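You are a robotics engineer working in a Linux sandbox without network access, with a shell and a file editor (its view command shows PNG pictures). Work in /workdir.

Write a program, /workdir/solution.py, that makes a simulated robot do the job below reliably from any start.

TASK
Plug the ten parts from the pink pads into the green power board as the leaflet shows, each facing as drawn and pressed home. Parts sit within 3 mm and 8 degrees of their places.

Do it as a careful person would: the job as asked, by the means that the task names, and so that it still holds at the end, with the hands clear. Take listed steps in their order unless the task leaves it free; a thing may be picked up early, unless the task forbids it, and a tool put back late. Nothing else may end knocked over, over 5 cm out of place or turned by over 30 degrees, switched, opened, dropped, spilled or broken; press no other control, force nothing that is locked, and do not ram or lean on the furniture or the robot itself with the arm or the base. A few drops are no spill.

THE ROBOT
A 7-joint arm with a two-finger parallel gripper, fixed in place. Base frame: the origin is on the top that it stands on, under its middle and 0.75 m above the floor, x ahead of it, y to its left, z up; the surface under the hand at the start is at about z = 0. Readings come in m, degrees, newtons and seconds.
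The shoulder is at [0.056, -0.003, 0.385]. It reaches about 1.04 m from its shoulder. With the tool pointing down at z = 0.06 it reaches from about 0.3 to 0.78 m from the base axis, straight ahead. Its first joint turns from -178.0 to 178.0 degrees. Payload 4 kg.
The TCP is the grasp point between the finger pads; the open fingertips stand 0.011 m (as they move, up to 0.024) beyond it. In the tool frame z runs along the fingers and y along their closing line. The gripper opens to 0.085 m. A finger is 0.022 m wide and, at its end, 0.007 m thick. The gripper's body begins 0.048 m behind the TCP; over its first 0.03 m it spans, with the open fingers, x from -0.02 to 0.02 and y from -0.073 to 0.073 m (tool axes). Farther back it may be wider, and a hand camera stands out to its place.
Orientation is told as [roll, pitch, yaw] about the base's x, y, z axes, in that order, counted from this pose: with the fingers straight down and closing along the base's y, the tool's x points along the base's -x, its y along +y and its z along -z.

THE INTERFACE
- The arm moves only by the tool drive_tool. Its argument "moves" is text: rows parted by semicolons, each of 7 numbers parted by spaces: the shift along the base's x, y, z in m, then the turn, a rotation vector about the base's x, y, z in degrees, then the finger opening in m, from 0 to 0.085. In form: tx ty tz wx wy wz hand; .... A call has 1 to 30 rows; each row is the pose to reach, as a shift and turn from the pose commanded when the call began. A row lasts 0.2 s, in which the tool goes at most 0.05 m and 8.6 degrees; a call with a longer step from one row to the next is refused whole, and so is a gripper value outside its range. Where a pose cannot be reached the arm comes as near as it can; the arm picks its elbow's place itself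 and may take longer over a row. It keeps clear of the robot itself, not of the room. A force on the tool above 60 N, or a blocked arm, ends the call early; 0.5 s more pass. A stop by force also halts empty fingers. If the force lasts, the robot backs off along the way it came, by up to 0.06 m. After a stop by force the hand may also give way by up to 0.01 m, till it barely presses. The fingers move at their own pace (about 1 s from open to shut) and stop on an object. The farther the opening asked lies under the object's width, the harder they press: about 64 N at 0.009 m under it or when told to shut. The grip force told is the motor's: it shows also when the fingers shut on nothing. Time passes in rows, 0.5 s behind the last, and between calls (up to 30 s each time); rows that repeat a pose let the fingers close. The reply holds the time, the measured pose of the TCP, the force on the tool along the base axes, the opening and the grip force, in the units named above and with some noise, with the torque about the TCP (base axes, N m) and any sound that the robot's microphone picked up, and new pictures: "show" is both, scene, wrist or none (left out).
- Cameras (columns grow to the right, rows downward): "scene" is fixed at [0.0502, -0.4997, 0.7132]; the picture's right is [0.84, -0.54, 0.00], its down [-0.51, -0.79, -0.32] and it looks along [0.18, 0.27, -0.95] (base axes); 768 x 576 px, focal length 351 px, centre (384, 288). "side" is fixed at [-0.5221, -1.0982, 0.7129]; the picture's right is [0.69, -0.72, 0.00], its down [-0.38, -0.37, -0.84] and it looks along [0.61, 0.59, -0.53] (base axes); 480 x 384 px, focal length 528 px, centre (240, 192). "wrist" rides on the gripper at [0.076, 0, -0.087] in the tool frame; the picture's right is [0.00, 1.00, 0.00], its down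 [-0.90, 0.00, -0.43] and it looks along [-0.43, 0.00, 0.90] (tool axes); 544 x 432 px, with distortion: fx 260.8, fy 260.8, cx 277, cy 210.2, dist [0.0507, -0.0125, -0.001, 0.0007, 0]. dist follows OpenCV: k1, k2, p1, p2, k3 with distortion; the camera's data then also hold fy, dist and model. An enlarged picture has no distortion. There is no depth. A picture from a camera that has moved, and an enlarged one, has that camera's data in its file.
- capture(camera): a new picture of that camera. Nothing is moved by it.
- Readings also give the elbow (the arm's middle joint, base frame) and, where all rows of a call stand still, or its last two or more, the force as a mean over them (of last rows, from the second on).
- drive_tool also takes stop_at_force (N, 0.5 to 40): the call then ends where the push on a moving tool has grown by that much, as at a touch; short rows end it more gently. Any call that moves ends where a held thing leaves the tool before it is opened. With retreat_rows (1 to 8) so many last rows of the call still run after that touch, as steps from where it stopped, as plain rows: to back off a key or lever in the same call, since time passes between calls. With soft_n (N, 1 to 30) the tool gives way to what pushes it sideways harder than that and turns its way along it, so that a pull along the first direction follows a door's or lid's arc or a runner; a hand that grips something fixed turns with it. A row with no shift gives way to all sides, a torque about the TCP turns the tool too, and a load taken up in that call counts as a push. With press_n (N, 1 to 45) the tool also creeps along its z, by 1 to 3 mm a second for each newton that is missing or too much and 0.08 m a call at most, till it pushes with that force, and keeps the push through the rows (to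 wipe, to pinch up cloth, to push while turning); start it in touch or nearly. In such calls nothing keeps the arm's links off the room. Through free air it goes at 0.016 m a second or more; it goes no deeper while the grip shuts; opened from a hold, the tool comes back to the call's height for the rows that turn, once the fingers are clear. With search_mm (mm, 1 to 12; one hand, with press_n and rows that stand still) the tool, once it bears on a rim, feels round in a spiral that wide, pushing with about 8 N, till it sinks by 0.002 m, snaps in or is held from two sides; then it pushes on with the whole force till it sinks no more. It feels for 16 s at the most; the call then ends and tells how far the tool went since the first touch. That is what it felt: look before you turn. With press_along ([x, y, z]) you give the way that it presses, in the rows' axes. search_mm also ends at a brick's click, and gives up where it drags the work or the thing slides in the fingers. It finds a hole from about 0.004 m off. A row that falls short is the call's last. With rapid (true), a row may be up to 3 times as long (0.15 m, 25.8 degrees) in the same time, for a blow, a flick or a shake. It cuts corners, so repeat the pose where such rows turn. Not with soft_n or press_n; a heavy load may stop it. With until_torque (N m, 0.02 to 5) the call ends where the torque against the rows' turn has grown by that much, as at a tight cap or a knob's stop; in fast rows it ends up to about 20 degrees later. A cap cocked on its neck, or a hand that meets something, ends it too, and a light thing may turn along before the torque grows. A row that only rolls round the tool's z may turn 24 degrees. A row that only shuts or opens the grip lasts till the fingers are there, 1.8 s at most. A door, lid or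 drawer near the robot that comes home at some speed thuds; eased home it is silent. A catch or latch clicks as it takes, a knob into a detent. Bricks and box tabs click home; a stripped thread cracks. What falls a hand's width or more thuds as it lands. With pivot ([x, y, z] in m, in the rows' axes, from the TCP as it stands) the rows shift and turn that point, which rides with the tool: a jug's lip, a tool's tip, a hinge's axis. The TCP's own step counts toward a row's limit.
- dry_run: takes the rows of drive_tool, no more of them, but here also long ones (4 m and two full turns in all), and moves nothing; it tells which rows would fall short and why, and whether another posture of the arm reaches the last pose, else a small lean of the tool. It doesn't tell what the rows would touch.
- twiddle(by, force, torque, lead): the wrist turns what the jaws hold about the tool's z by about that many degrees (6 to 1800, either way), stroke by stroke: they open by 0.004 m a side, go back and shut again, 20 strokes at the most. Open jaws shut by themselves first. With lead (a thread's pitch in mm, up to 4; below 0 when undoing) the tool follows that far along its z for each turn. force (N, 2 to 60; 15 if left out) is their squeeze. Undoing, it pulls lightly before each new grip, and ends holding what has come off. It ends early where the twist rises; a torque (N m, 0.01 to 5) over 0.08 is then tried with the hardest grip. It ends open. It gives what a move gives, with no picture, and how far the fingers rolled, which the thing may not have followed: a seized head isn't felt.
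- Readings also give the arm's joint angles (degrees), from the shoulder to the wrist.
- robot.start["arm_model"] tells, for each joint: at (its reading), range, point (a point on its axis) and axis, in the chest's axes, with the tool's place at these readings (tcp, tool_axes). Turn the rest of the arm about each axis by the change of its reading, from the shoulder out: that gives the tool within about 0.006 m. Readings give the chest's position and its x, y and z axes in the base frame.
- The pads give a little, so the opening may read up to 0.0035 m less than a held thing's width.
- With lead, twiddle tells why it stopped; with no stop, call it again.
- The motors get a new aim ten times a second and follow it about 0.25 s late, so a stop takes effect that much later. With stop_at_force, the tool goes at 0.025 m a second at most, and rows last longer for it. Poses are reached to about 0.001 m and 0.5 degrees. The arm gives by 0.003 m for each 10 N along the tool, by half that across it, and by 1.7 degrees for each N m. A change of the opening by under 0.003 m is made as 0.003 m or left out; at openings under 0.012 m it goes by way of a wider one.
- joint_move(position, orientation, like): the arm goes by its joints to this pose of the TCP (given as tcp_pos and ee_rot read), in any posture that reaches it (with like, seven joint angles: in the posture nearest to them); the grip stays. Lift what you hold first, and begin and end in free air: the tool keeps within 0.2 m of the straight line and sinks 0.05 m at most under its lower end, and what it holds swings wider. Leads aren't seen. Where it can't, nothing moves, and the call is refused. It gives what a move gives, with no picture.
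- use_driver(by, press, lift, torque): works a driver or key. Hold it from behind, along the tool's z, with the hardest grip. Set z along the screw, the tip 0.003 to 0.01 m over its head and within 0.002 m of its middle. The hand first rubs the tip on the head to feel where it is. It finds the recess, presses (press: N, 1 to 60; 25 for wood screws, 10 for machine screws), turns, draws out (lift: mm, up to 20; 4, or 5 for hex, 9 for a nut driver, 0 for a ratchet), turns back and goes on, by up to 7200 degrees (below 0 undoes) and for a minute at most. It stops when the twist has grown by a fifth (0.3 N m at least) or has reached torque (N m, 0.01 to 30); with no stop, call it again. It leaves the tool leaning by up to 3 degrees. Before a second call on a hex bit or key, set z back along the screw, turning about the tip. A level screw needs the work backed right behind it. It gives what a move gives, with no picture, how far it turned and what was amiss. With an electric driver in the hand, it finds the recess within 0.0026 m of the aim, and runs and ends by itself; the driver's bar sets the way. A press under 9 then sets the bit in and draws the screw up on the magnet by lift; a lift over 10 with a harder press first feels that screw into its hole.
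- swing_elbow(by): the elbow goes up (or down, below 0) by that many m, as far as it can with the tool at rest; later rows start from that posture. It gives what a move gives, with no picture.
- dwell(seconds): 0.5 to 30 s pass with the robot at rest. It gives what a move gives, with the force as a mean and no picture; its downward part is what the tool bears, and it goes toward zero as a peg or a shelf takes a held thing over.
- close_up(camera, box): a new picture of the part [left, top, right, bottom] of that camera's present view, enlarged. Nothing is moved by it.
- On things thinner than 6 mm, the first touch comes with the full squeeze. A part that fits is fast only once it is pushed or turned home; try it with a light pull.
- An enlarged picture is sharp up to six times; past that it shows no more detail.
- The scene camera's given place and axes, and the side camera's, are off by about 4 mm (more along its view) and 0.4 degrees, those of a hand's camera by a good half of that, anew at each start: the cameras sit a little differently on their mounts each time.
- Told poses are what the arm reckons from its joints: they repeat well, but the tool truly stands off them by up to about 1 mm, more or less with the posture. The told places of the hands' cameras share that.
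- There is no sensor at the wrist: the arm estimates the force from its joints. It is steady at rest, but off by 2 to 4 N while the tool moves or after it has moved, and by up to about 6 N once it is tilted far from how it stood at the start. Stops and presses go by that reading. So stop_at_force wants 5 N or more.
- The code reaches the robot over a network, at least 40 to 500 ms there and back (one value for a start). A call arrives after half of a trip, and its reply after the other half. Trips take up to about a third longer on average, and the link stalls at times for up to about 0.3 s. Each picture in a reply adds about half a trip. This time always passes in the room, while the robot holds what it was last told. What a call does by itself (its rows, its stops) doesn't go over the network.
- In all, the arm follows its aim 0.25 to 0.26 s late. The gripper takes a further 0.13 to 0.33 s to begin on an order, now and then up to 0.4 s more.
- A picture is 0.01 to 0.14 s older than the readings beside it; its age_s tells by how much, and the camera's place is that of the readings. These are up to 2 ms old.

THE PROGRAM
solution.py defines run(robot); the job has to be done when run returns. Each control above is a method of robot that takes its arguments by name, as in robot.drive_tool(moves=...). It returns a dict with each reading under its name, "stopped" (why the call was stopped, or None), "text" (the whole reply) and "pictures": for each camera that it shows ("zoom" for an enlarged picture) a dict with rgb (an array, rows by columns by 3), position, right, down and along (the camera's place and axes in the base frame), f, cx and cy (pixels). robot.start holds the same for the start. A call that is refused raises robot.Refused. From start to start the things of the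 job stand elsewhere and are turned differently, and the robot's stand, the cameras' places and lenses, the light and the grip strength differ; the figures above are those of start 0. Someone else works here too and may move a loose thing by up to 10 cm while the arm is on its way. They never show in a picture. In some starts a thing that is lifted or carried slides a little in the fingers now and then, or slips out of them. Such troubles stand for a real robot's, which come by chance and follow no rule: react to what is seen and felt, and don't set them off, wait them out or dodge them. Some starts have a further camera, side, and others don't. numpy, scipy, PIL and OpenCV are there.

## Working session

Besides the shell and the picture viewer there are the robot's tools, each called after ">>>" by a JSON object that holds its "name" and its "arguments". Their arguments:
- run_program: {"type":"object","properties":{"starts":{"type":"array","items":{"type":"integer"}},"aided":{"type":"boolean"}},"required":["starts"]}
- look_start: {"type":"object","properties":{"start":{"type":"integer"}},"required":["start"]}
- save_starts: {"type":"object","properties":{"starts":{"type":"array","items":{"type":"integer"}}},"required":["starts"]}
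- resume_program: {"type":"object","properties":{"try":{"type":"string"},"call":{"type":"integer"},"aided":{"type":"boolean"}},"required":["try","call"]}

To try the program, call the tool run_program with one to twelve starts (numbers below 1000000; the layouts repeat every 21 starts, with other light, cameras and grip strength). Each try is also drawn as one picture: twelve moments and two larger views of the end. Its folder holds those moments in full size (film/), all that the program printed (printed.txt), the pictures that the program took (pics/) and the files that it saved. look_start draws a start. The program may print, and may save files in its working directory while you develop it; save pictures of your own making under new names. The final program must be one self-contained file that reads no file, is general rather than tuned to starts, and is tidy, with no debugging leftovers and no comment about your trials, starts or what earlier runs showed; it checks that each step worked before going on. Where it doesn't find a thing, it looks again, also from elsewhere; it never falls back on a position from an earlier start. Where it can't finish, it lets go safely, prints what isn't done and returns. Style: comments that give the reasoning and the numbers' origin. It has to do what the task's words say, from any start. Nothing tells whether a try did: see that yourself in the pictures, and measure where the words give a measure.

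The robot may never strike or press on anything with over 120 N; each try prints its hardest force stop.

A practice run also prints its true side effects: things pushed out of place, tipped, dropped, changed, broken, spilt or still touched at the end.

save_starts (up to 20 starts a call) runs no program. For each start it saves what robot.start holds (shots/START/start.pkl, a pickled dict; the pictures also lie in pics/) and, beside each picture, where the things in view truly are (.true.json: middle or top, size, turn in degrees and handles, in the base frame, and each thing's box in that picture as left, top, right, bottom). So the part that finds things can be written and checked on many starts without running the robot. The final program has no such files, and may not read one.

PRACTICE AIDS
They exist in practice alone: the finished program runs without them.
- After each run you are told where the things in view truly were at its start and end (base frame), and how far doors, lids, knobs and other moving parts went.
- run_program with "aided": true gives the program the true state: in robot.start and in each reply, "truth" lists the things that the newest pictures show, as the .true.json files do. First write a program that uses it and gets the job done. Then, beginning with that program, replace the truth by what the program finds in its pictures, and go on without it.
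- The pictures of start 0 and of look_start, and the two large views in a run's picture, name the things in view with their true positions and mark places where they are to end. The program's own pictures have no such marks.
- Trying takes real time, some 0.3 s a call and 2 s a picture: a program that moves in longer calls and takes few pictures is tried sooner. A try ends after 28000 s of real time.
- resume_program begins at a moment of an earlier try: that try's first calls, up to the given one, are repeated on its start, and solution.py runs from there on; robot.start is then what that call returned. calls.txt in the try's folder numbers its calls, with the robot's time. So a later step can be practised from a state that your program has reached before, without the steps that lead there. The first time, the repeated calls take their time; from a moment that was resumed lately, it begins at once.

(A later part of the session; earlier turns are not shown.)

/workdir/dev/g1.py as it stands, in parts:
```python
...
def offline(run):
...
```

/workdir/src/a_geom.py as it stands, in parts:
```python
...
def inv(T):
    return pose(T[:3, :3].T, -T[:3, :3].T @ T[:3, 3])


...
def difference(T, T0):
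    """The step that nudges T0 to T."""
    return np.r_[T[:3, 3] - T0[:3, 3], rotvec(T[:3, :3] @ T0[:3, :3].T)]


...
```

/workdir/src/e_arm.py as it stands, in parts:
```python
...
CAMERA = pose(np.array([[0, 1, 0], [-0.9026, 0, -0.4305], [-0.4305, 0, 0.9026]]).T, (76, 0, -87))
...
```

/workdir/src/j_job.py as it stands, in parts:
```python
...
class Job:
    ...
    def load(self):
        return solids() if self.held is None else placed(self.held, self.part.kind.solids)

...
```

```bash
cd /workdir && cat src/i_plan.py; cat dev/hook.py dev/r1.py dev/g1.py lg.sh dev/v.py
```

```text
# ----------------------------------------------------------------------------
# Choosing a grasp that suits both the place where a part is and the place where it goes
# ----------------------------------------------------------------------------

HOVER = 35.0  # the tool stops this far over a grasp, and looks, before it goes down
LIFT = 45.0  # and rises this far with a part that it has picked
MARGIN = 0.7  # the least gap beside the fingers: about what the tool misses its place by
FAIR = 4.2  # the cost of a fair grasp; the best cost about 2
STEEPEST = 63.0  # degrees that the tool may lean before the gripper's body meets the bench


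class Grasp:
    """The tool's pose G in the part's axes; bite is how deep the gripped faces lie inside the pads' outline."""

    def __init__(self, G, width, bite):
        self.G, self.width, self.bite, self.opening = G, width, bite, width + 6
        self.solids = np.concatenate([hand(width)[:6], hand(self.opening)])


def way_out(tool):
    """The steepest way up that keeps the open fingers on both sides of the part."""
    return unit(EZ - tool[:3, 1] * tool[2, 1])


def hover_posture(bench, tool, near=None):
    """A posture over the tool's pose from which the arm can go straight down to it, or None."""
    joints = bench.arm.joints
    for q in (joints.posture(tool, wish) for wish in (near, None)):
        if q is not None and clearance(joints.bulk(q, solids()), bench.obstacles())[0] >= 10:
            q = joints.follow(q, shift(HOVER * way_out(tool)) @ tool)
            if q is not None:
                return q
    return None


class Family:
    """The grasps that close on one block of a part with the tool turned by R: a place for the TCP makes one of them."""

    def __init__(self, kind, axis, block, cost, R):
        self.kind, self.axis, self.block, self.cost, self.R, self.width = kind, axis, block, cost, R, np.ptp(block[axis])

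    def grasps(self):
        """The places for the TCP, their bites and costs, and how far they grip beside the line of a push."""
        middle, half, R = self.block.mean(1), np.ptp(self.block, axis=1) / 2, self.R
        face = np.array(list(itertools.product(*[np.linspace(-h, h, 11) if k != self.axis else [0] for k, h in enumerate(half)])))
        x, _, z = (face @ R).T
        most = 2 * round(x.max() / 2) + 8
        aside, depth = (grid.reshape(-1, 1) for grid in np.meshgrid(np.arange(-most, most + 1, 2),
                                                                    np.arange(z.min() + 1.5, z.max() + 6, 0.3)))
        inside = np.minimum(11 - np.abs(x - aside), depth - z)  # a pad is 22 mm wide
        bite, touched = inside.max(1), np.clip(inside, 0, 1)
        beside = (middle + touched @ face / (touched.sum(1, keepdims=True) + 1e-9))[:, :2] * (np.arange(2) != self.axis)
        cost = 10 / np.clip(bite, 0.1, 6) + 0.6 * (1 - touched.mean(1)) + 0.02 * np.abs(aside[:, 0])
        places = middle + aside * R[:, 0] + (depth - fingertip(self.width)) * R[:, 2]
        free = clearance(placed(pose(R), hand(self.width + 2.4)), self.kind.solids, places) > MARGIN
        return [values[(bite >= 1.8) & free] for values in (places, bite, cost, np.linalg.norm(beside, axis=1))]


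@functools.cache
def families(kind):
    """One for each hold, either way round, and every 5 degrees about its axis."""
    found = []
    for (axis, block, cost), side, pitch in itertools.product(kind.holds, (1, -1), range(0, 360, 5)):
        y = side * np.eye(3)[axis]
        z = turn(y, pitch) @ (EY if axis == 2 else EZ)
        found.append(Family(kind, axis, block, cost, np.array([np.cross(y, z), y, z]).T))
    return found


class Site:
    """A pose of a part among the other things, and what grasps cost there.

    In a seat or a socket its pins have to be threaded; in a socket it is pushed as well.
    """

    def __init__(self, bench, part, T, cost=0.0, threaded=False, pushed=False):
        self.bench, self.things, self.T, self.cost = bench, bench.things(part), T, cost
        self.threaded, self.pushed = threaded, pushed
        leans = np.degrees(np.arccos(np.clip([-T[2, :3] @ family.R[:, 2] for family in families(part.kind)], -1, 1)))
        self.leans = {family: lean for family, lean in zip(families(part.kind), leans) if lean < STEEPEST}
        self.strain, self.crowding = functools.cache(self.strain), functools.cache(self.crowding)

    def strain(self, family):
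        """The cost of the tool's turn."""
        tool = self.T @ pose(family.R, family.block.mean(1) - 20 * family.R[:, 2])
        cost = self.cost + (self.leans[family] / 45) ** 2 + 0.5 * self.bench.arm.joints.best(tool)[1]
        # The leaflet's place is known least well, so the hand had better keep 20 mm off it, also as it rises.
        gaps = clearance(placed(tool, hand(family.width)), self.bench.stand, np.outer((0, LIFT), EZ), 20)
        cost += 1.5 * (1 - max(gaps.min(), 0) / 20) ** 2
        # The pins and the holes are seen best from about 30 degrees aside.
        glance = slant(tool[:3, :3] @ (CAMERA[:3, 3] - 24 * EZ))
        return cost + self.threaded * (family.cost + ((glance - 30) / 45) ** 2)

    def crowding(self, family):
        """The cost of each of a family's grasps for the little room that it has, and for its weakness."""
        places, bites, _, beside = family.grasps
        T = shift(-1.2 * self.pushed * EZ) @ self.T  # the fingers get that much lower when they push
        there, shifts = placed(T @ pose(family.R), Grasp(None, family.width, 0).solids), places @ T[:3, :3].T
        gaps = np.minimum(clearance(there, self.things, shifts, 3), clearance(there[12:], self.bench.clutter, shifts, 3))
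        # A push that passes beside the gripped patch turns the part in the fingers. A part that topples
        # cannot be let go and pressed afterwards, so its grasp has to bear the whole push.
        weakness = (beside / 4) ** 2 + family.kind.topples * (8 / bites) ** 2 if self.pushed else (beside / 28) ** 2
        return np.where(gaps > MARGIN, 0.12 * (3 - gaps) ** 2 + weakness, np.inf)

    def admits(self, grasp):
        """Whether the hand can come down to a grasp, and rise from there."""
        tool = self.T @ grasp.G
        there = placed(tool, grasp.solids)
        return (clearance(there, self.things, np.outer(np.arange(3, HOVER + 1, 4), way_out(tool))).min() > MARGIN
                and clearance(there, self.bench.stand, np.outer(np.arange(0, LIFT + 1, 5), EZ)).min() > 2
                and hover_posture(self.bench, tool) is not None)


def choose_grasp(start, goals):
    """The best (cost, grasp, goal) for taking a part from one site to one of some others; cost inf if there is none."""
    options = [(start.strain(family) + goal.strain(family), family, goal)
               for goal in goals for family in goal.leans if family in start.leans and len(family.grasps[0])]
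    best = np.inf, None, None
    for strain, family, goal in sorted(options, key=lambda option: option[0]):
        places, bites, costs, _ = family.grasps
        costs = strain + costs + start.crowding(family)
        if costs.min() < best[0]:
            costs += goal.crowding(family)
            grasp = Grasp(pose(family.R, places[costs.argmin()]), family.width, bites[costs.argmin()])
            if costs.min() < best[0] and start.admits(grasp) and goal.admits(grasp):
                best = costs.min(), grasp, goal
        if strain + 10 / 6 > best[0]:
            break
    return best


@functools.cache
def resting_poses(kind):
    """The ways in which a part lies steadily on a level top at the origin, the most upright first."""
    corners, found = kind.shape.corners, []
    for plane in np.unique(ConvexHull(corners).equations.round(5), axis=0):
        down = plane[:3]
        R = turn(np.cross(down, -EZ) + 1e-6 * EX, slant(-down))
        T = pose(R, -(R @ kind.body) * [1, 1, 0] - plane[3] * EZ)
        points = carry(T, corners)
        footing = ConvexHull(points[points[:, 2] < 0.05, :2], qhull_options="QJ")
        if -footing.equations[:, 2].max() > 0.25 * carry(T, kind.body)[2]:  # it takes a tilt of 14 degrees to tip it
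            found.append(T)
    return sorted(found, key=lambda T: -T[2, 2])


def free_places(bench, part, rest):
    """Poses, on the pads between their seats, in which a part can be put down; the nearer pad first."""
    things, near = bench.things(part), bench.arm.T if part.T is None else part.T
    pads = sorted((T for _, T in bench.pads), key=lambda T: np.linalg.norm((T - near)[:2, 3]))
    for (x, y), pad in itertools.product(((0, 20), (-46, -52), (46, -52), (0, 50), (0, -12)), pads):
        poses = [pad @ pose(turn(EZ, yaw), (x, y, PAD_TOP)) @ rest for yaw in range(0, 360, 45)]
        yield from (T for T in poses if clearance(placed(shift(4 * EZ) @ T, part.kind.solids), things)[0] > 3.5)


def propped_places(bench, part):
    """Poses in which a flat part stands on a long edge with its face against a seat; alone it would fall over."""
    things, (_, edge, face) = bench.things(part), part.kind.shape.hi.max(0)
    for (pad, T), yaw, flip in itertools.product(bench.pads, range(0, 360, 90), (0, 180)):
        for kind, seat in pad.seats:
            side = (0, pad.SEAT_SIZES[kind][yaw % 180 == 0] / 2 + face + 1.5, PAD_TOP + edge - SEAT_TOP)
            place = T @ seat @ pose(turn(EZ, yaw)) @ pose(turn(EY, flip) @ turn(EX, 90), side)
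            if clearance(placed(shift(2 * EZ) @ place, part.kind.solids), things)[0] > 1:
                yield place


def free_seats(bench, part):
    """The poses in which a part that goes in either way round can be stood in a seat of its own."""
    seats = [T @ seat for pad, T in bench.pads for kind, seat in pad.seats if kind is part.kind]
    return [seat @ S for seat in seats for S in part.kind.turns if len(part.kind.turns) > 1 and bench.is_vacant(seat, part)]


def stopovers(bench, part):
    """Where a part may be put down on its way, and how far it may fall there; that leaves the fingers more room."""
    rests = resting_poses(part.kind)
    for rest in rests:
        if len(rests) == 2 and slant(rest[:3, 2]) > 170:  # a flat part, which lies only on its pins or its face
            yield from ((place, 4) for place in propped_places(bench, part))
        yield from ((place, 8) for place in free_places(bench, part, rest))


def plan(bench, part):
    """A grasp for the part and the site to take it to: its socket, or a better place to grasp it. Else None, None."""
    socket = [Site(bench, part, bench.board @ part.socket.home @ S, 0, True, True) for S in part.kind.turns]
    seats = [Site(bench, part, T, 0, True) for T in free_seats(bench, part)]
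    stops = [(Site(bench, part, place), Site(bench, part, shift(fall * EZ) @ place, 2)) for place, fall in stopovers(bench, part)]

    def leg(site, goals):
        cost, *step = choose_grasp(site, goals)
        return (cost / FAIR) ** 2, *step

    from_seat = 2 + (leg(Site(bench, part, seats[0].T), socket)[0] if seats else np.inf)

    @functools.cache
    def way(site, most):
        """The best way on from a site with so many stopovers on the pads at most. Each costs 2, and a fair grasp 1."""
        best = leg(site, socket)
        if best[0] > from_seat:
            cost, *step = leg(site, seats)
            best = min(best, (cost + from_seat, *step), key=lambda option: option[0])
        for count, stop in enumerate(stops * (most > 0)):
            if best[0] < 2 * most + 0.5 + count / 100:  # the longer the search, the less particular
                break
            if most > 1 or way(stop[0], 0)[0] + 2 < best[0]:
                cost, *step = leg(site, stop)
                if cost + 2 < best[0] and cost + 2 + way(stop[0], most - 1)[0] < best[0]:
                    best = cost + 2 + way(stop[0], most - 1)[0], *step
        return best

    start = Site(bench, part, part.T)
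    if leg(start, [start])[0] < np.inf:
        for most in (1, 2, 3):
            cost, *step = way(start, most)
            if cost < np.inf:
                return step
    return None, None


def shoving_pose(bench, part, T, stroke):
    """For a part in the pose T: where the closed fingertips start to shove it, and their free run up to it. Or None."""
    things, body, way = bench.things(part), placed(T, part.kind.solids), unit(stroke)
    start = np.r_[carry(T, part.kind.body)[:2], carry(T, part.kind.shape.corners)[:, 2].min() + 1.5]
    tip = np.array(list(itertools.product(np.linspace(-11, 11, 12), np.linspace(-7.4, 7.4, 8), [fingertip(0)])))
    backs = np.arange(0, 50, 0.5)
    for lean, yaw, azimuth in itertools.product((0, 15, 30), (90, 270, 0, 180), range(0, 360, 45)):
        R = turn(EZ, heading(way)) @ turn(turn(EZ, azimuth) @ EX, lean) @ turn(EZ, yaw) @ TOOL_DOWN
        low = tip @ R.T
        low = low[low[:, 2] < low[:, 2].min() + 1]  # this much of the tips is aimed at the part's middle
        tool = pose(R, start - np.r_[low.mean(0)[:2], low[:, 2].min()])
        there, down = placed(tool, hand(0)), np.outer(range(0, 36, 4), way_out(tool))
        gaps = clearance(there, body, (down - backs[:, None, None] * way).reshape(-1, 3)).reshape(len(backs), -1)
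        back = backs[(gaps.min(1) > 1.5).argmax()]
        # They have to meet its body, not just its pins, even if they come out 1.5 mm too high.
        run = back - backs[clearance(there, body[:-1], 1.5 * EZ - backs[:, None] * way) < 0].max(initial=-np.inf)
        if not 0 < run < 12:
            continue
        shifts = np.r_[down, np.linspace(0 * way, stroke + run * way, 12)] - back * way
        if (min(clearance(there, things, shifts).min(), clearance(there[6:], bench.clutter, shifts).min()) > 1
                and all(hover_posture(bench, shift(step) @ tool) is not None for step in shifts[[0, -1]])):
            return shift(-back * way) @ tool, run
    return None


def plan_shove(bench, part):
    """How to shove a part that is hemmed in to where it can be grasped: the tool's pose, its free run and the stroke."""
    # The part's height is measured to 1 mm only; that of what it lies on is known.
    lowest = carry(part.T, part.kind.shape.corners)[:, 2].min()
    floor = min((0, PAD_TOP, SEAT_TOP, PCB_TOP), key=lambda level: abs(level - lowest))
    T = shift(np.clip(floor - lowest, -2, 2) * EZ) @ part.T
    things, body, middle = bench.things(part), placed(T, part.kind.solids), carry(T, part.kind.body)
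    footing = np.array([(*(middle[:2] + corner), floor - 1.5) for corner in itertools.product((-5, 5), repeat=2)])
    options = []
    for azimuth, length in itertools.product(range(0, 360, 15), (15, 25, 35)):
        stroke = turn(EZ, azimuth) @ (length * EX)
        gaps = clearance(body, things, np.linspace(0 * stroke, stroke, 12) + 1.5 * EZ)
        # The part must neither run into anything nor fall off what it lies on.
        if gaps.min() < min(gaps[0], 0.5) - 0.1 or clearance(solids([span(0, 1)] * 3), things, footing + stroke).max() > 0:
            continue
        # It turns on the way by an amount that is not known, so it should have room at any turn.
        ends = [Site(bench, part, shift(middle + stroke) @ pose(turn(EZ, yaw)) @ shift(-middle) @ T) for yaw in (-25, 0, 25)]
        options.append((sum(min(choose_grasp(end, [end])[0], 20) for end in ends), stroke))
    for _, stroke in sorted(options, key=lambda option: option[0]):
        start = shoving_pose(bench, part, T, stroke)
        if start is not None:
            return *start, stroke
    raise Lost(f"the fingers find no room at the {part.name}")


import pickle,time,traceback
LOG=[]; PICS=[]
def say(*a):
    LOG.append('[%d] '%CALLS[0]+' '.join(str(x) for x in a))
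CALLS=[0]
def r(v,n=1): return str(np.round(v,n).tolist()).replace(' ','')
class Spy:
    def __init__(s,robot): s._r=robot
    def __getattr__(s,k):
        v=getattr(s._r,k)
        if k in('start','Refused'): return v
        def call(**kw):
            try: out=v(**kw)
            except s._r.Refused as e:
                say('REFUSED',k,e); raise
            CALLS[0]+=1; return out
        return call
def _wrap(cls,name,after):
    f=getattr(cls,name)
    def g(self,*a,**k):
        try: out=f(self,*a,**k)
        except Mishap as e:
            say('!!',name,type(e).__name__,e); raise
        after(self,out,*a,**k); return out
    setattr(cls,name,g)
_fit=fit; LAST=[]
def fit(*a,**k):
    o=_fit(*a,**k); LAST[:]=[o]; return o
_lk=likeliest; LL=[]
def likeliest(*a,**k):
    o=_lk(*a,**k); LL[:]=[o]; return o
_plan=plan
def plan(b,p):
    t0=time.time(); g,site=o=_plan(b,p)
    if g is None: say('PLAN NOROOM',p.name,r(p.T[:3,3]),'%.0fs'%(time.time()-t0)); return o
    goal,direct=site.T,site.pushed; a,c=p.T@g.G,goal@g.G
    say('PLAN %s at %s tilt%.0f %s w%.1f bite%.1f ax%d lean %.0f/%.0f cam%s tip %s'%(p.name,r(p.T[:3,3]),slant(p.T[:3,2]),('dir' if direct else 'SEAT' if site.threaded else 'TWO>%.0f'%slant(goal[:3,2]))+' %.0fs'%(time.time()-t0),g.width,g.bite,np.abs(g.G[:3,1]).argmax(),slant(-a[:3,2]),slant(-c[:3,2]),'up' if c[2,0]>0 else 'dn',r(carry(g.G,fingertip(g.width)*EZ))))
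    return o
def keep(tag,items):
    v=PICS[-1]; v['tag']=tag; v['items']=items
def _look(s,v,t,w):
    PICS.append(dict(jpg=cv2.imencode('.jpg',v.rgb,[1,95])[1],f=v.f,c=v.centre,T=v.T,tool=s.T,q=s.q,gap=s.gap,call=CALLS[0],tag='',items=[]))
_wrap(Arm,'look',_look)
def _glide(s,o,T,*a,**k):
    j=CUR[0]
    if j is not None:
        if j.held is not None: t=j.bench.off_home(j.part,s.T@j.held)[0]
        else: t=carry(inv(j.bench.board@j.part.socket.home),carry(s.T,fingertip(0)*EZ))-j.part.kind.crown
        CURVE.append(('(%.1f,%.1f)'%tuple(t[:2]) if len(CURVE)==0 or s.snapped else '')+'%.1f@%.0f'%(t[2],s.force[2]-IDLE[0])+('STOP' if s.stopped else '')); return
    if k or (a and a[0]<2): say('   glide z%.1f aim%.1f'%(s.T[2,3],T[2,3]),'xy',r(s.T[:2,3]-T[:2,3]),'F',r(s.force,0),'gap%.1f'%s.gap,'SNAP'*s.snapped,(s.stopped or '')[:12])
_wrap(Arm,'glide',_glide)
_wrap(Arm,'grip',lambda s,o,w: say('   grip %.1f -> %.1f %.0fN F'%(w,s.gap,s.squeeze),r(s.force)))
_wrap(Arm,'travel',lambda *a,**k: None)
def _ins(s,o,p):
    f=LL[0]; say('inspect',p.name,o,'%.2f/%.2f'%(f.match,f.share),r(f.T[:3,3]))
    for v in PICS[-4:]:
        if not v['tag']: v['tag']='insp'; v['items']=[(p.kind.name,f.T)]
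_wrap(Bench,'inspect',_ins)
_wrap(Bench,'spot',lambda s,o,v,w=None: say('spot missing',[p.name for p in s.parts if p.T is None and not p.home]))
_wrap(Bench,'find_board',lambda s,o,*a,**k: say('board',r(s.board[:3,3]),r(heading(s.board[:3,0]))))
def _wp(s,o,**k):
    d=difference(s.held,inv(s.grasp.G)); T=s.arm.T@s.held; sh=_fit(s.part.kind.shape,T,[View(dict(rgb=cv2.imdecode(PICS[-1]['jpg'],1),f=PICS[-1]['f'],cx=PICS[-1]['c'][0]+.5,cy=PICS[-1]['c'][1]+.5,right=EX,down=EY,along=EZ,position=EX),PICS[-1]['T'])],(.6,),(T,trust(.01,.01)),s.in_view()[:1])[1]
    say('  held',r(d[:3]),r(np.degrees(d[3:])),'%.2f'%sh,'grip %.1f %.0fN'%(s.arm.gap,s.arm.squeeze)); keep('held',[(s.part.kind.name,T)]); PICS[-1]['G']=s.grasp.G
_wrap(Job,'watch_part',_wp)
PB=[None]
def _wb(s,o):
    T=s.bench.board; h=s.part.socket.home[:3,3]; say('  board',r(carry(T,h)-carry(T if PB[0] is None else PB[0],h)),'%.2f'%LAST[0][1]); PB[0]=T; keep('board',[('board',T)])
_wrap(Job,'watch_board',_wb)
_lower=Job.lower
def lower(s,*a,**k):
    o=_lower(s,*a,**k)
    return o
Job.lower=lower
CURVE=[]
_push=Job.push
IDLE=[0]
def push(s,low,idle):
    CURVE[:]=[]; CUR[0]=s; IDLE[0]=idle
    try: o=_push(s,low,idle)
    finally: CUR[0]=None
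    say('  PUSH',s.part.name,' '.join(CURVE),'SNAP' if s.arm.snapped else 'no %.0f'%o); return o
Job.push=push
CUR=[None]
_wrap(Job,'watch',lambda s,o,sh,T,p: sh is BOARD or (say('  watch pad %.2f'%LAST[0][1],r(carry(o@inv(T),p)-p)),keep('pad',[('pad%d'%[q.shape for q in PADS].index(sh),o)])))
_wrap(Bench,'shows_home',lambda s,o,p,v: (say('  shows_home',p.name,o,'%.2f'%LAST[0][1],r(difference(inv(s.board@p.socket.home)@LAST[0][0],np.eye(4))*[1,1,1,57,57,57])),keep('home',[(p.kind.name,LAST[0][0])])))
_wrap(Bench,'follow_pads',lambda s,o,p: say('  pad %.2f'%LAST[0][1],r(min((LAST[0][0][:3,3]-T[:3,3] for _,T in s.pads),key=np.linalg.norm))))
_wrap(Job,'recover',lambda s,o: say('recovered'))
_wrap(Job,'comes_free',lambda s,o,*a: o or say('STUCK'))
for n in('pick','draw_out','insert','press','put_down','stand','shove'): _wrap(Job,n,lambda s,o,*a,n=n: say(n,'done'))
def dump(job):
    open('log.txt','w').write('\n'.join(LOG)+'\n'); b=job.bench
    pickle.dump(dict(P=PICS,row=b.row,board=b.board,pads=[(PADS.index(p),T) for p,T in b.pads],stand=b.stand,parts=[(p.T,p.home) for p in b.parts],cam=job.arm.camera,bal=b.balance),open('log.pkl','wb'))
_run=run
def run(robot):
    t=time.time(); jobs=[]; init=Job.__init__
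    def keepjob(s,rb): init(s,rb); jobs.append(s)
    Job.__init__=keepjob
    try: _run(Spy(robot))
    except Exception: print(traceback.format_exc()[-600:])
    dump(jobs[0]); print([int(p.home) for p in jobs[0].bench.parts],round(time.time()-t),'s real')
exec(open('/workdir/dev/v.py').read().split("if __name__")[0])
def offline(run):
    d=glob.glob('/workdir/runs/%s*'%run)[0]; s=int(d.split('start')[1]); D=pickle.load(open(d+'/log.pkl','rb'))
    class R: pass
    rr=R(); rr.start=pickle.load(open(f'/workdir/shots/{s%21}/start.pkl','rb')); arm=Arm(rr); arm.camera=D['cam']; b=Bench(arm)
    b.board=D['board']; b.pads=[(PADS[i],T) for i,T in D['pads']]; b.stand=D['stand']; b.row=D['row']; b.balance=D['bal']; b.clutter=placed(b.row,CLUTTER); b.calibrated=True
    for p,(T,h) in zip(b.parts,D['parts']): p.T,p.home=T,h
    if int(d.split('/')[-1][:3])<45: x,y=b.parts[7:9]; x.T,x.home,y.T,y.home=y.T,y.home,x.T,x.home
    if len(b.stand)==1 and b.pads:
        V=[view_of(p) for p in D['P'][:4]]; grid=level_grid(b.row[:3,3],800,4,3); b.find_stand(V,grid); D['stand']=b.stand; pickle.dump(D,open(d+'/log.pkl','wb'))
    return b,D
def pic(D,c): return min(D['P'],key=lambda p:abs(p['call']-c))
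#!/bin/bash
# lg.sh RUN : compact log
cd /workdir; grep -v "glide\|grip .* -> \|done$\|  board \|  pad \|  held \|shows_home .* True\|spot missing \[\]" runs/$1*/log.txt | sed 's/ ([A-Z0-9 ]*)//; s/ tip .*//; s/  */ /g' | cut -c1-${2:-170}
# v.py run call... : show pictures (with overlay) taken at these calls; call suffix r = raw
exec(open('/workdir/dev/data.py').read())
K={k.name:k.shape for k in KIND.values()}; K['board']=BOARD; K['pad0'],K['pad1']=(p.shape for p in PADS)
def view_of(p): return View(dict(rgb=cv2.imdecode(p['jpg'],1),f=p['f'],cx=p['c'][0]+.5,cy=p['c'][1]+.5,right=EX,down=EY,along=EZ,position=EX),p['T'])
if __name__=='__main__':
    d=glob.glob('/workdir/runs/%s*'%sys.argv[1])[0]; D=pickle.load(open(d+'/log.pkl','rb')); ims=[]
    for a in sys.argv[2:]:
        c=int(a.rstrip('r')); p=min(D['P'],key=lambda p:abs(p['call']-c)); v=view_of(p); im=v.rgb.copy()
        if not a.endswith('r'):
            for n,T in p['items']: draw(v,K[n],T,img=im)
        ims.append(im)
    mont(ims,'pics/m1.png',2 if len(ims)<5 else 3)
```

```bash
cd /workdir && head -70 runs/048_start256/log.txt | cut -c1-170; cat > dev/c1.py <<'E'
exec(open('/workdir/dev/g1.py').read())
for d in sorted(glob.glob('/workdir/runs/04[5-9]*')):
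    try: D=pickle.load(open(d+'/log.pkl','rb'))
    except Exception: continue
    m=inv(CAMERA)@D['cam']; print(d[-12:],np.round(difference(m,np.eye(4))*[1,1,1,57.3,57.3,57.3],2))
E
python dev/c1.py; ls runs/048_start256
```

```text
[21] board [17.2,-432.9,22.0] -88.9
[32] spot missing []
[38] inspect controller (MCU) True 0.70/0.86 [64.9,-171.4,17.8]
[39]   pad 0.57 [0.1,1.2,-0.1]
[39] PLAN controller (MCU) at [64.9,-171.4,17.8] tilt1 TWO>0 79s w18.0 bite3.2 ax1 lean 15/15 camup tip [-3.9,0.0,3.0]
[40]    grip 24.0 -> 24.6 0N F [-1.1,1.4,0.0]
[46]    glide z61.8 aim62.0 xy [0.4,0.4] F [1.0,-1.0,2.0] gap24.6  
[47]    glide z62.1 aim62.0 xy [-0.7,0.3] F [1.0,-0.0,2.0] gap24.6  
[48]    glide z61.9 aim62.0 xy [0.0,-0.5] F [1.0,-0.0,1.0] gap24.6  
[49]    glide z61.9 aim62.0 xy [0.3,0.0] F [0.0,-0.0,1.0] gap24.6  
[50]    glide z61.8 aim62.0 xy [0.2,-0.4] F [0.0,0.0,1.0] gap24.6  
[51]    glide z62.7 aim62.0 xy [0.3,-0.3] F [0.0,-1.0,1.0] gap24.6  
[52]    glide z62.0 aim62.0 xy [0.2,0.1] F [1.0,0.0,2.0] gap24.6  
[53]    glide z44.0 aim44.0 xy [-0.1,-0.2] F [1.0,1.0,2.0] gap24.6  
[54]    grip 0.0 -> 17.9 54N F [0.1,1.3,1.8]
[57] STUCK
[62] draw_out done
[62] pick done
[66]   held [-0.5,1.2,-0.3] [0.0,0.3,0.3] 0.75 grip 17.9 55N
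[68]    glide z39.0 aim34.1 xy [-0.1,0.1] F [1.0,1.0,3.0] gap17.9  stopped in r
[69]    grip 24.0 -> 23.8 0N F [0.5,0.4,2.0]
[71] put_down done
[76] inspect controller (MCU) True 0.84/0.83 [62.9,-640.8,11.1]
[77]   pad 0.77 [0.0,0.0,-1.4]
[77] PLAN controller (MCU) at [62.9,-640.8,11.1] tilt0 dir 0s w45.7 bite6.0 ax0 lean 0/0 camdn tip [-0.8,-0.0,-1.9]
[78]    grip 51.7 -> 51.5 0N F [0.3,-0.2,1.5]
[82]    glide z48.3 aim48.8 xy [-0.1,-0.1] F [1.0,1.0,0.0] gap51.5  
[83]    glide z30.7 aim30.8 xy [0.1,-0.2] F [-1.0,1.0,2.0] gap51.5  
[84]    grip 0.0 -> 45.2 53N F [-0.6,0.7,2.2]
[86] draw_out done
[86] pick done
[87]   held [-0.1,1.1,-0.1] [0.1,0.3,-0.0] 0.75 grip 45.2 52N
[90]   board [0.0,0.0,0.0] 0.58
[91]   held [-0.1,1.1,-0.1] [0.1,0.6,-0.2] 0.74 grip 45.2 53N
[93]   board [0.4,0.0,0.4] 0.55
[94]   held [-0.1,1.1,-0.1] [0.2,0.7,-0.1] 0.71 grip 45.2 53N
[95]    glide z58.2 aim58.7 xy [-0.1,-0.4] F [0.0,1.0,2.0] gap45.2  
[96]    glide z59.3 aim58.7 xy [-0.4,0.1] F [1.0,0.0,1.0] gap45.2  
[97]    glide z58.4 aim58.7 xy [-0.1,0.7] F [0.0,-0.0,0.0] gap45.2  
[98]    glide z58.8 aim58.7 xy [0.1,0.0] F [-0.0,0.0,-1.0] gap45.2  
[105]   PUSH controller (MCU) (0.4,-0.6)5.6@2 4.2@5 3.7@9 2.5@11 1.5@16 (0.6,-0.6)-1.2@12 (0.6,-0.6)-1.2@1 SNAP
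[106]    grip 51.7 -> 51.9 0N F [-0.2,1.6,-0.1]
[108] insert done
[109]   board [-0.5,-0.4,-0.8] 0.57
[110]   shows_home controller (MCU) True 0.82 [0.3,0.0,0.2,0.7,0.2,-0.3]
[115] inspect display (DISPLAY) True 0.86/0.84 [66.1,-248.6,16.4]
[116]   pad 0.67 [0.0,0.0,-1.3]
[116] PLAN display (DISPLAY) at [66.1,-248.6,16.4] tilt0 dir 1s w34.0 bite6.2 ax0 lean 10/10 camup tip [0.0,0.8,-1.5]
[117]    grip 40.0 -> 40.2 0N F [0.6,0.1,1.2]
[121] !! pick Mishap the display (DISPLAY) is not where it was
[123] recovered
[139] board [19.6,-434.9,22.0] -89.0
[150] spot missing ['blue fuse (15 A)']
[155] inspect display (DISPLAY) True 0.79/0.77 [67.0,-248.3,16.7]
[156]   pad 0.75 [0.3,-0.4,-0.7]
[156] PLAN display (DISPLAY) at [67.0,-248.3,16.7] tilt1 dir 1s w34.0 bite6.2 ax0 lean 11/10 camup tip [0.0,0.8,-1.5]
[157]    grip 40.0 -> 40.2 0N F [2.5,1.4,1.0]
[161]    glide z56.0 aim55.8 xy [0.3,-0.1] F [-0.0,0.0,1.0] gap40.2 SNAP 
[162]    glide z56.1 aim55.8 xy [-0.2,-0.3] F [0.0,0.0,-1.0] gap40.2 SNAP 
[163]    glide z55.5 aim55.8 xy [0.3,0.4] F [-1.0,-1.0,0.0] gap40.2 SNAP 
[164]    glide z55.6 aim55.8 xy [0.1,-0.1] F [-0.0,-1.0,1.0] gap40.2 SNAP 
[165]    glide z37.3 aim37.8 xy [-0.3,-0.3] F [0.0,1.0,2.0] gap40.2 SNAP 
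[166]    glide z37.6 aim37.8 xy [-0.2,0.6] F [-0.0,0.0,1.0] gap40.2 SNAP 
[167]    grip 0.0 -> 33.9 54N F [-1.0,0.5,1.5]
[172] draw_out done
[172] pick done
[173]   held [0.0,1.1,-0.1] [-0.0,-3.8,0.1] 0.69 grip 33.9 55N
[176]   board [-0.2,-0.5,0.7] 0.70
[177]   held [0.0,1.5,-0.1] [-0.1,-3.7,0.0] 0.69 grip 33.9 55N
[179]   board [0.1,0.4,0.1] 0.70
045_start222 [ 0.75  1.48 -4.84  0.07  0.11  0.01]
045_start223 [-0.91 -2.22  0.66 -0.23  0.09  0.09]
045_start224 [ 1.32  1.72 -4.78 -0.35 -0.08  0.22]
045_start225 [ 0.61 -1.65  3.5   0.01 -0.23 -0.  ]
045_start227 [-1.05 -0.44 -1.56  0.04 -0.13  0.03]
045_start229 [ 2.99  0.12 -1.53 -0.22 -0.11 -0.  ]
045_start230 [ 0.  0.  0. -0.  0.  0.]
045_start240 [-0.53 -0.05  2.25  0.14 -0.03  0.13]
046_start228 [-0.31 -0.62  0.87 -0.05 -0.05  0.08]
046_start236 [-1.83 -0.41  1.93  0.08 -0.04  0.11]
046_start238 [ 0.01  0.83 -3.88  0.19 -0.12  0.31]
046_start244 [-0.34 -0.42 -3.42 -0.05 -0.13 -0.13]
047_start249 [-1.47 -1.25 -2.02 -0.17  0.03  0.08]
047_start251 [ 0.16 -1.18  0.3   0.04  0.17  0.14]
047_start257 [-0.38 -0.69  3.22 -0.24  0.04  0.03]
047_start259 [-0.48 -1.29  1.   -0.09 -0.03 -0.03]
048_start252 [-2.18 -1.14  0.16  0.02  0.14 -0.14]
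048_start253 [-1.84  0.76  0.04  0.09  0.12 -0.01]
048_start254 [ 1.21 -0.57 -0.03  0.09  0.11  0.22]
048_start255 [ 1.54 -1.    0.23 -0.08 -0.11  0.16]
048_start256 [-1.74  0.24  0.97 -0.26  0.08 -0.12]
048_start258 [ 1.42 -0.28 -2.33  0.2   0.04  0.09]
calls.txt
film
film.png
log.pkl
log.txt
pics
printed.txt
solution.py
```

```bash
cd /workdir && cat dev/data.py; cat src/d_models.py | head -170; cat > dev/c2.py <<'E'
exec(open('/workdir/dev/g1.py').read())
for run in sys.argv[1:]:
    b,D=offline(run); P=D['P']
    first=[p for p in P[:12]]
    print([(p['call'],int(p['f'])) for p in first])
E
python dev/c2.py 048_start256 048_start255
```

```text
exec(open('/workdir/dev/lib.py').read())
KIND={'controller module':CONTROLLER,'display module':DISPLAY,'driver module':DRIVER,'radio module':RADIO,'relay':RELAY,'red blade fuse':RED_FUSE,'blue blade fuse':BLUE_FUSE,'terminal plug':PLUG}
RUNS={1:'012',3:'012',2:'013',4:'013',7:'013',8:'013',16:'013',17:'013'}
def load(s):
    L,tr,sc=pickle.load(open(f'/workdir/runs/{RUNS[s]}_start{s}/log.pkl','rb'))
    b=[x for x in tr if x['name']=='power board'][0]; T=pose(turn(EZ,b['yaw']),np.r_[np.array(b['centre'][:2])*1e3,22]); G=[]
    for l in L[:4]:
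        v=View(l['z'],l['T0']@CAMERA); Tk,q=fit(BOARD,T,[v],(6,4,2.5,1.2,.6)); G.append((inv(v.T)@Tk,v.T))
    def res(x):
        X=nudged(np.eye(4),x[:6]); B=nudged(T,np.r_[x[6:8],0,0,0,x[8]])
        return np.r_[np.ravel([difference(g[1]@X@g[0],B)/([.3]*3+[.003]*3) for g in G]),x[:6]/([2.5]*3+[.004]*3)]
    o=least_squares(res,np.zeros(9)); cam=CAMERA@nudged(np.eye(4),o.x[:6]); B=nudged(T,np.r_[o.x[6:8],0,0,0,o.x[8]])
    groups={}
    for l in L: groups.setdefault((l['tag'][0],tuple(l['tag'][1])),[]).append(View(l['z'],l['T0']@cam))
    px=[]
    for (n,c),V in groups.items():
        if n=='pad':
            for v in V:
                P=np.array(c)+np.dstack([*np.meshgrid(np.arange(-45,45,3.),np.arange(-45,45,3.)),np.full((30,30),-4.)]); px.append(sample(v.rgb,v.project(P)).reshape(-1,3))
    pink=np.median(np.concatenate(px),0)
    return groups,tr,np.array(PINK)/pink,B,o
def layout(s):
    seen={}
    for k in (s%21,s%21+21):
      for c in ['scene','wrist','side']:
        f=f'/workdir/shots/{k}/pics/000_{c}.true.json'
        if os.path.exists(f):
          for x in json.load(open(f))['things']:
            if 'size' in x: seen.setdefault((x['name'],tuple(np.round(x['centre'],2))),x)
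    return list(seen.values())
def padpose(s,name):
    x=[x for x in layout(s) if x['name']==name]
    return pose(turn(EZ,x[0]['yaw']),np.r_[np.array(x[0]['centre'][:2])*1e3,0]) if x else None
# ----------------------------------------------------------------------------
# The things of the job. All sizes are measured from enlarged pictures.
# ----------------------------------------------------------------------------

PITCH = 2.54  # of the pin headers
PCB_TOP, PAD_TOP, SEAT_TOP = 22.0, 6.0, 17.0  # above the bench


def pin_row(count, y):
    return [box(span(0, count * PITCH), span(y, 2.5), (0, 2.5), "black", 0.1)] + [
        box(span((i - (count - 1) / 2) * PITCH, 0.64), span(y, 0.64), (-6, 0), "gold") for i in range(count)]


class Kind:
    """A kind of part, in the axes that it has on the board and from the face that meets its socket.

    holds are the blocks that the fingers may close on, each with its axis and a cost. Gripping along
    the length is best: the part cannot tip on its pins, and the camera sees its broad side. crown
    is where a finger presses it home; tells are the colours by which it is first noticed.
    """

    def __init__(self, name, boxes, holds, crown, tells, reversible=False):
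        self.name, self.shape, self.crown, self.tells = name, Shape(boxes), np.array(crown, float), tells
        self.holds = [(axis, np.array(block, float), cost) for axis, block, cost in holds]
        self.turns = [np.eye(4), pose(turn(EZ, 180))][:1 + reversible]
        self.plug_length = -self.shape.lo[:, 2].min()
        self.radius = np.linalg.norm(self.shape.size) / 2
        volumes = (self.shape.hi - self.shape.lo).prod(1)
        self.body = volumes @ (self.shape.hi + self.shape.lo) / 2 / volumes.sum()  # about its centre of mass
        # For clearances, all the pins count as one block.
        lo, hi = self.shape.lo[self.shape.solid], self.shape.hi[self.shape.solid]
        pins = hi[:, 2] <= 0
        self.solids = solids(*np.dstack([lo[~pins], hi[~pins]]), np.c_[lo[pins].min(0), hi[pins].max(0)])
        self.topples = self.solids[-1, 4, 1] < 1  # with its pins in one line, it stands only when it is home


CONTROLLER = Kind("controller", pin_row(15, 7.62) + pin_row(15, -7.62) + [
    box((-22, 22), (-9, 9), (2.5, 4.1), "navy", 0.2),
    box((-23.6, -15.5), (-4.55, 4.55), (4.1, 8.0), "yellow", 0.6),
    box((-13.5, -10.5), (-2, 2), (4.1, 6.1), "white", 0.1),
    box((-8.5, -3.5), (-2.5, 2.5), (4.1, 5.1), "black", 0.1),
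    box((-0.5, 16.5), (-6, 6), (4.1, 7.0), "metal", 0.2)],
    holds=[(0, ((-23.7, 22), (-4, 4), (2.5, 4.1)), 0), (0, ((-22, 22), (-9, 9), (2.5, 4.1)), 2),
           (1, ((-21, 21), (-9, 9), (0, 4.1)), 3)],
    crown=(1, 0, 7), tells=("navy", "yellow"))

DISPLAY = Kind("display", pin_row(7, 11.5) + pin_row(4, -11.5) + [
    box((-17, 17), (-14, 14), (2.5, 4.1), "white", 0.2),
    box((-15.5, 15.5), (-12, 8), (4.1, 8.0), "black", 0.3),
    box((-9, 9), (9.3, 12.75), (4.1, 5.25), "yellow", 0.2)],
    holds=[(0, ((-17, 17), (-14, 14), (2.5, 4.1)), 0), (1, ((-17, 17), (-14, 14), (2.5, 4.1)), 0.5)],
    crown=(0, 0, 8), tells=("black", "white", "yellow"))

DRIVER = Kind("driver", pin_row(8, 6.35) + pin_row(8, -6.35) + [
    box((-10.2, 10.2), (-7.8, 7.8), (2.5, 4.1), "purple", 0.2),
    box((-9.9, -5.4), (-4.5, 4.5), (4.1, 7.6), "yellow", 0.4)] + [
    box((-3.5, 7.5), span(2.57 * i, 1.05), (4.1, 14.9), "metal") for i in range(-2, 3)],
    holds=[(1, ((-3.5, 7.5), (-5.7, 5.7), (4.1, 14.9)), 0), (0, ((-3.5, 7.5), (-5.7, 5.7), (4.1, 14.9)), 0.3),
           (0, ((-10.2, 10.2), (-7.8, 7.8), (0, 4.1)), 0.3), (1, ((-8, 8), (-7.8, 7.8), (0, 4.1)), 0.5)],
    crown=(2, 0, 14.9), tells=("purple", "yellow"))

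RADIO = Kind("radio", pin_row(6, 0) + [
    box((-10, 10), (0, 1.6), (2.5, 32.7), "teal", 0.2),
    box((-7.55, 7.55), (-3, 0), (6.3, 21.2), "metal", 0.2)],
    holds=[(0, ((-10, 10), (0, 1.6), (8, 28)), 0), (1, ((-7.5, 7.5), (-3, 1.6), (6.3, 21.2)), 2),
           (0, ((-7.55, 7.55), (-3, 0), (6.3, 21.2)), 3)],
    crown=(0, 0.8, 32.7), tells=("teal",))

RELAY = Kind("relay", [
    box((-10.85, 10.85), (-7.4, 7.4), (0, 24), "black", 0.7),
    box((-10.5, -6.4), (-7.62, 7.62), (13.8, 24.1), "white", 0.1),
    box((-6.4, -5.2), (-5.5, 5.5), (24, 24), "white"),
    box((-5.2, 9.5), (-4, 4), (24, 24), "text")] + [
    box(span(-7, 0.85), span(y, 3.7), (-8.1, 0), "metal") for y in (-3, 3)] + [
    box(span(x, 3.7), span(0, 0.85), (-8.1, 0), "metal") for x in (1, 6)],
    holds=[(1, ((-8, 8), (-7.5, 7.5), (3, 21)), 0), (0, ((-10.85, 10.85), (-5, 5), (3, 21)), 0),
           (2, ((-7, 7), (-2, 2), (-8, 24)), 3)],
    crown=(0, 0, 24), tells=("black", "white"))


def fuse(colour):
    return Kind(f"{colour} fuse", [
        box((-9.27, 9.27), (-1.9, 1.9), (0, 10), colour, 0.4),
        box((-9.55, 9.55), (-2.6, 2.6), (10, 12.6), colour, 0.4)] + [
        box(span(x, 5.3), span(0, 0.65), (-6.5, 0), "metal") for x in (-4.65, 4.65)],
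        holds=[(0, ((-9.55, 9.55), (-2, 2), (3, 12.5)), 0), (1, ((-7, 7), (-2.6, 2.6), (3, 12.5)), 3),
               (2, ((-7, 7), (-0.4, 0.4), (-6.3, 12.5)), 3)],
        crown=(0, 0, 12.5), tells=(colour,), reversible=True)


BLUE_FUSE, RED_FUSE = fuse("blue"), fuse("red")

PLUG = Kind("terminal plug", [
    box((-10.45, 10.45), (-6.45, 6.45), (0, 15), "green", 0.6),
    box((-9.5, 9.5), (-3, 3), (-7, 0), "green", 0.3)] + [
    box(span(x, 3.2), (-6.45, -6.45), span(6, 3.2), "black") for x in (-7.5, -2.5, 2.5, 7.5)] + [
    box((-9, 9), (-1.6, 1.6), (15, 15), "text")],
    holds=[(0, ((-10.4, 10.4), (-5, 5), (2, 14)), 0), (1, ((-8, 8), (-6.5, 6.5), (2, 14)), 0),
           (2, ((-7, 7), (-3, 3), (-7, 15)), 1)],
    crown=(0, 0, 15), tells=("green",))


class Socket:
    """A place on the board, in the board's axes: x to the reader's right, y away, z up from the PCB."""

    def __init__(self, label, kind, x, y, outline, boxes, tint="board"):
        self.label, self.kind = label, kind
        self.home = shift((x, y, max(hi[2] for _, hi, _, _ in boxes)))
        (w, h), line = np.subtract(outline, (0.2, 0.35)), 0.7
        boxes = boxes + [box(span(0, w + line), span(0, h + line), (0, 0), "white"),
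                         box(span(0, w - line), span(0, h - line), (0, 0), tint)]
        self.boxes = [(lo + (x, y, 0), hi + (x, y, 0), *rest) for lo, hi, *rest in boxes]


def headers(*rows):
    return [box(span(0, count * PITCH + 0.9), span(y, 3.25), (0, 8.5), "black", 0.1) for count, y in rows]


RELAY_BASE = [box(span(0, 22.2), span(0, 15.1), (0, 9), "grey", 0.5),
              box(span(-7, 1.5), span(0, 11), (9, 9), "black"), box(span(3.5, 10), span(0, 1.5), (9, 9), "black")]
FUSE_HOLDER = [box(span(0, 20), span(0, 6.2), (0, 9), "black", 0.3)] + [
    box(span(x, 6.9), span(0, 1.85), (9, 9), "yellow") for x in (-4.6, 4.6)]
WELL = [b for s in (1, -1) for b in (box(span(0, 19.5), span(4.05 * s, 1.6), (0, 9), "green", 0.1),
                                     box(span(10.55 * s, 1.6), span(0, 9.7), (0, 9), "green", 0.1))]

# In the leaflet's order; the fuses share a step. The parts' axes are chosen so that each faces as drawn when they match the
# board's: yellow and white ends to the left, the display's yellow strip away from the reader, the
# radio's shield and the plug's wire holes towards the reader.
SOCKETS = [Socket("MCU", CONTROLLER, -62, 30, (48, 23), headers((15, 7.62), (15, -7.62))),
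           Socket("DISPLAY", DISPLAY, -62, -28, (38, 32), headers((7, 11.5), (4, -11.5))),
           Socket("DRIVE A", DRIVER, -8, 32, (26, 21), headers((8, 6.35), (8, -6.35))),
           Socket("DRIVE B", DRIVER, -8, -28, (26, 21), headers((8, 6.35), (8, -6.35))),
           Socket("RADIO", RADIO, 34, 44, (24, 10), headers((6, 0))),
           Socket("RELAY 1", RELAY, 34, 2, (26, 19), RELAY_BASE),
           Socket("RELAY 2", RELAY, 34, -40, (26, 19), RELAY_BASE),
           Socket("10 A", RED_FUSE, 78, 42, (26, 12), FUSE_HOLDER, "red"),
           Socket("15 A", BLUE_FUSE, 78, 4, (26, 12), FUSE_HOLDER, "blue"),
           Socket("POWER", PLUG, 78, -40, (26, 15), WELL)]

BOARD = Shape([box(span(0, 200), span(0, 124), (-1.6, 0), "board"),
               box(span(0, 215.6), span(0, 137.6), (-PCB_TOP, -14.4), "black", 0.3)]
              + [b for socket in SOCKETS for b in socket.boxes], pitch=2.0)


class Pad:
    """A pink pad. Each seat is a block that holds one part upright: its kind, place and turn."""

    SEAT_SIZES = {CONTROLLER: (41, 18.5), DISPLAY: (24, 27.1), DRIVER: (22, 16.9), RADIO: (18.2, 4.2),
                  RELAY: (22, 15), BLUE_FUSE: (20, 5.8), RED_FUSE: (20, 5.8), PLUG: (24, 10.9)}

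    def __init__(self, *seats):
        self.seats = [(kind, pose(turn(EZ, yaw), (x, y, SEAT_TOP))) for kind, x, y, yaw in seats]
        boxes = [box(span(0, 150), span(0, 160), (0, PAD_TOP), "pink", 0.3)]
        for kind, T in self.seats:
            w, h = np.abs(T[:2, :2]) @ self.SEAT_SIZES[kind]
            boxes.append(box(span(T[0, 3], w), span(T[1, 3], h), (PAD_TOP, SEAT_TOP), "pink", 0.2))
        self.shape = Shape(boxes, pitch=1.5)


PADS = [Pad((CONTROLLER, -32.4, 52.1, 0), (DISPLAY, 42.1, 48.1, 90), (DRIVER, -42, -2, 90),
            (DRIVER, 42.2, -8, 0), (RADIO, 0, -56.5, 0)),
        Pad((RELAY, -42.2, 50.3, 0), (RELAY, 42.2, 50.3, 90), (BLUE_FUSE, -42.1, -3.9, 90),
            (RED_FUSE, 42.1, -3.9, 0), (PLUG, 0, -55.1, 0))]
[(2, 283), (4, 283), (6, 283), (8, 283), (10, 498), (12, 498), (15, 513), (18, 513), (21, 514), (23, 499), (25, 498), (29, 499)]
[(3, 283), (5, 283), (7, 283), (9, 283), (12, 496), (14, 498), (17, 514), (20, 513), (23, 514), (26, 500), (29, 500), (31, 499)]
```

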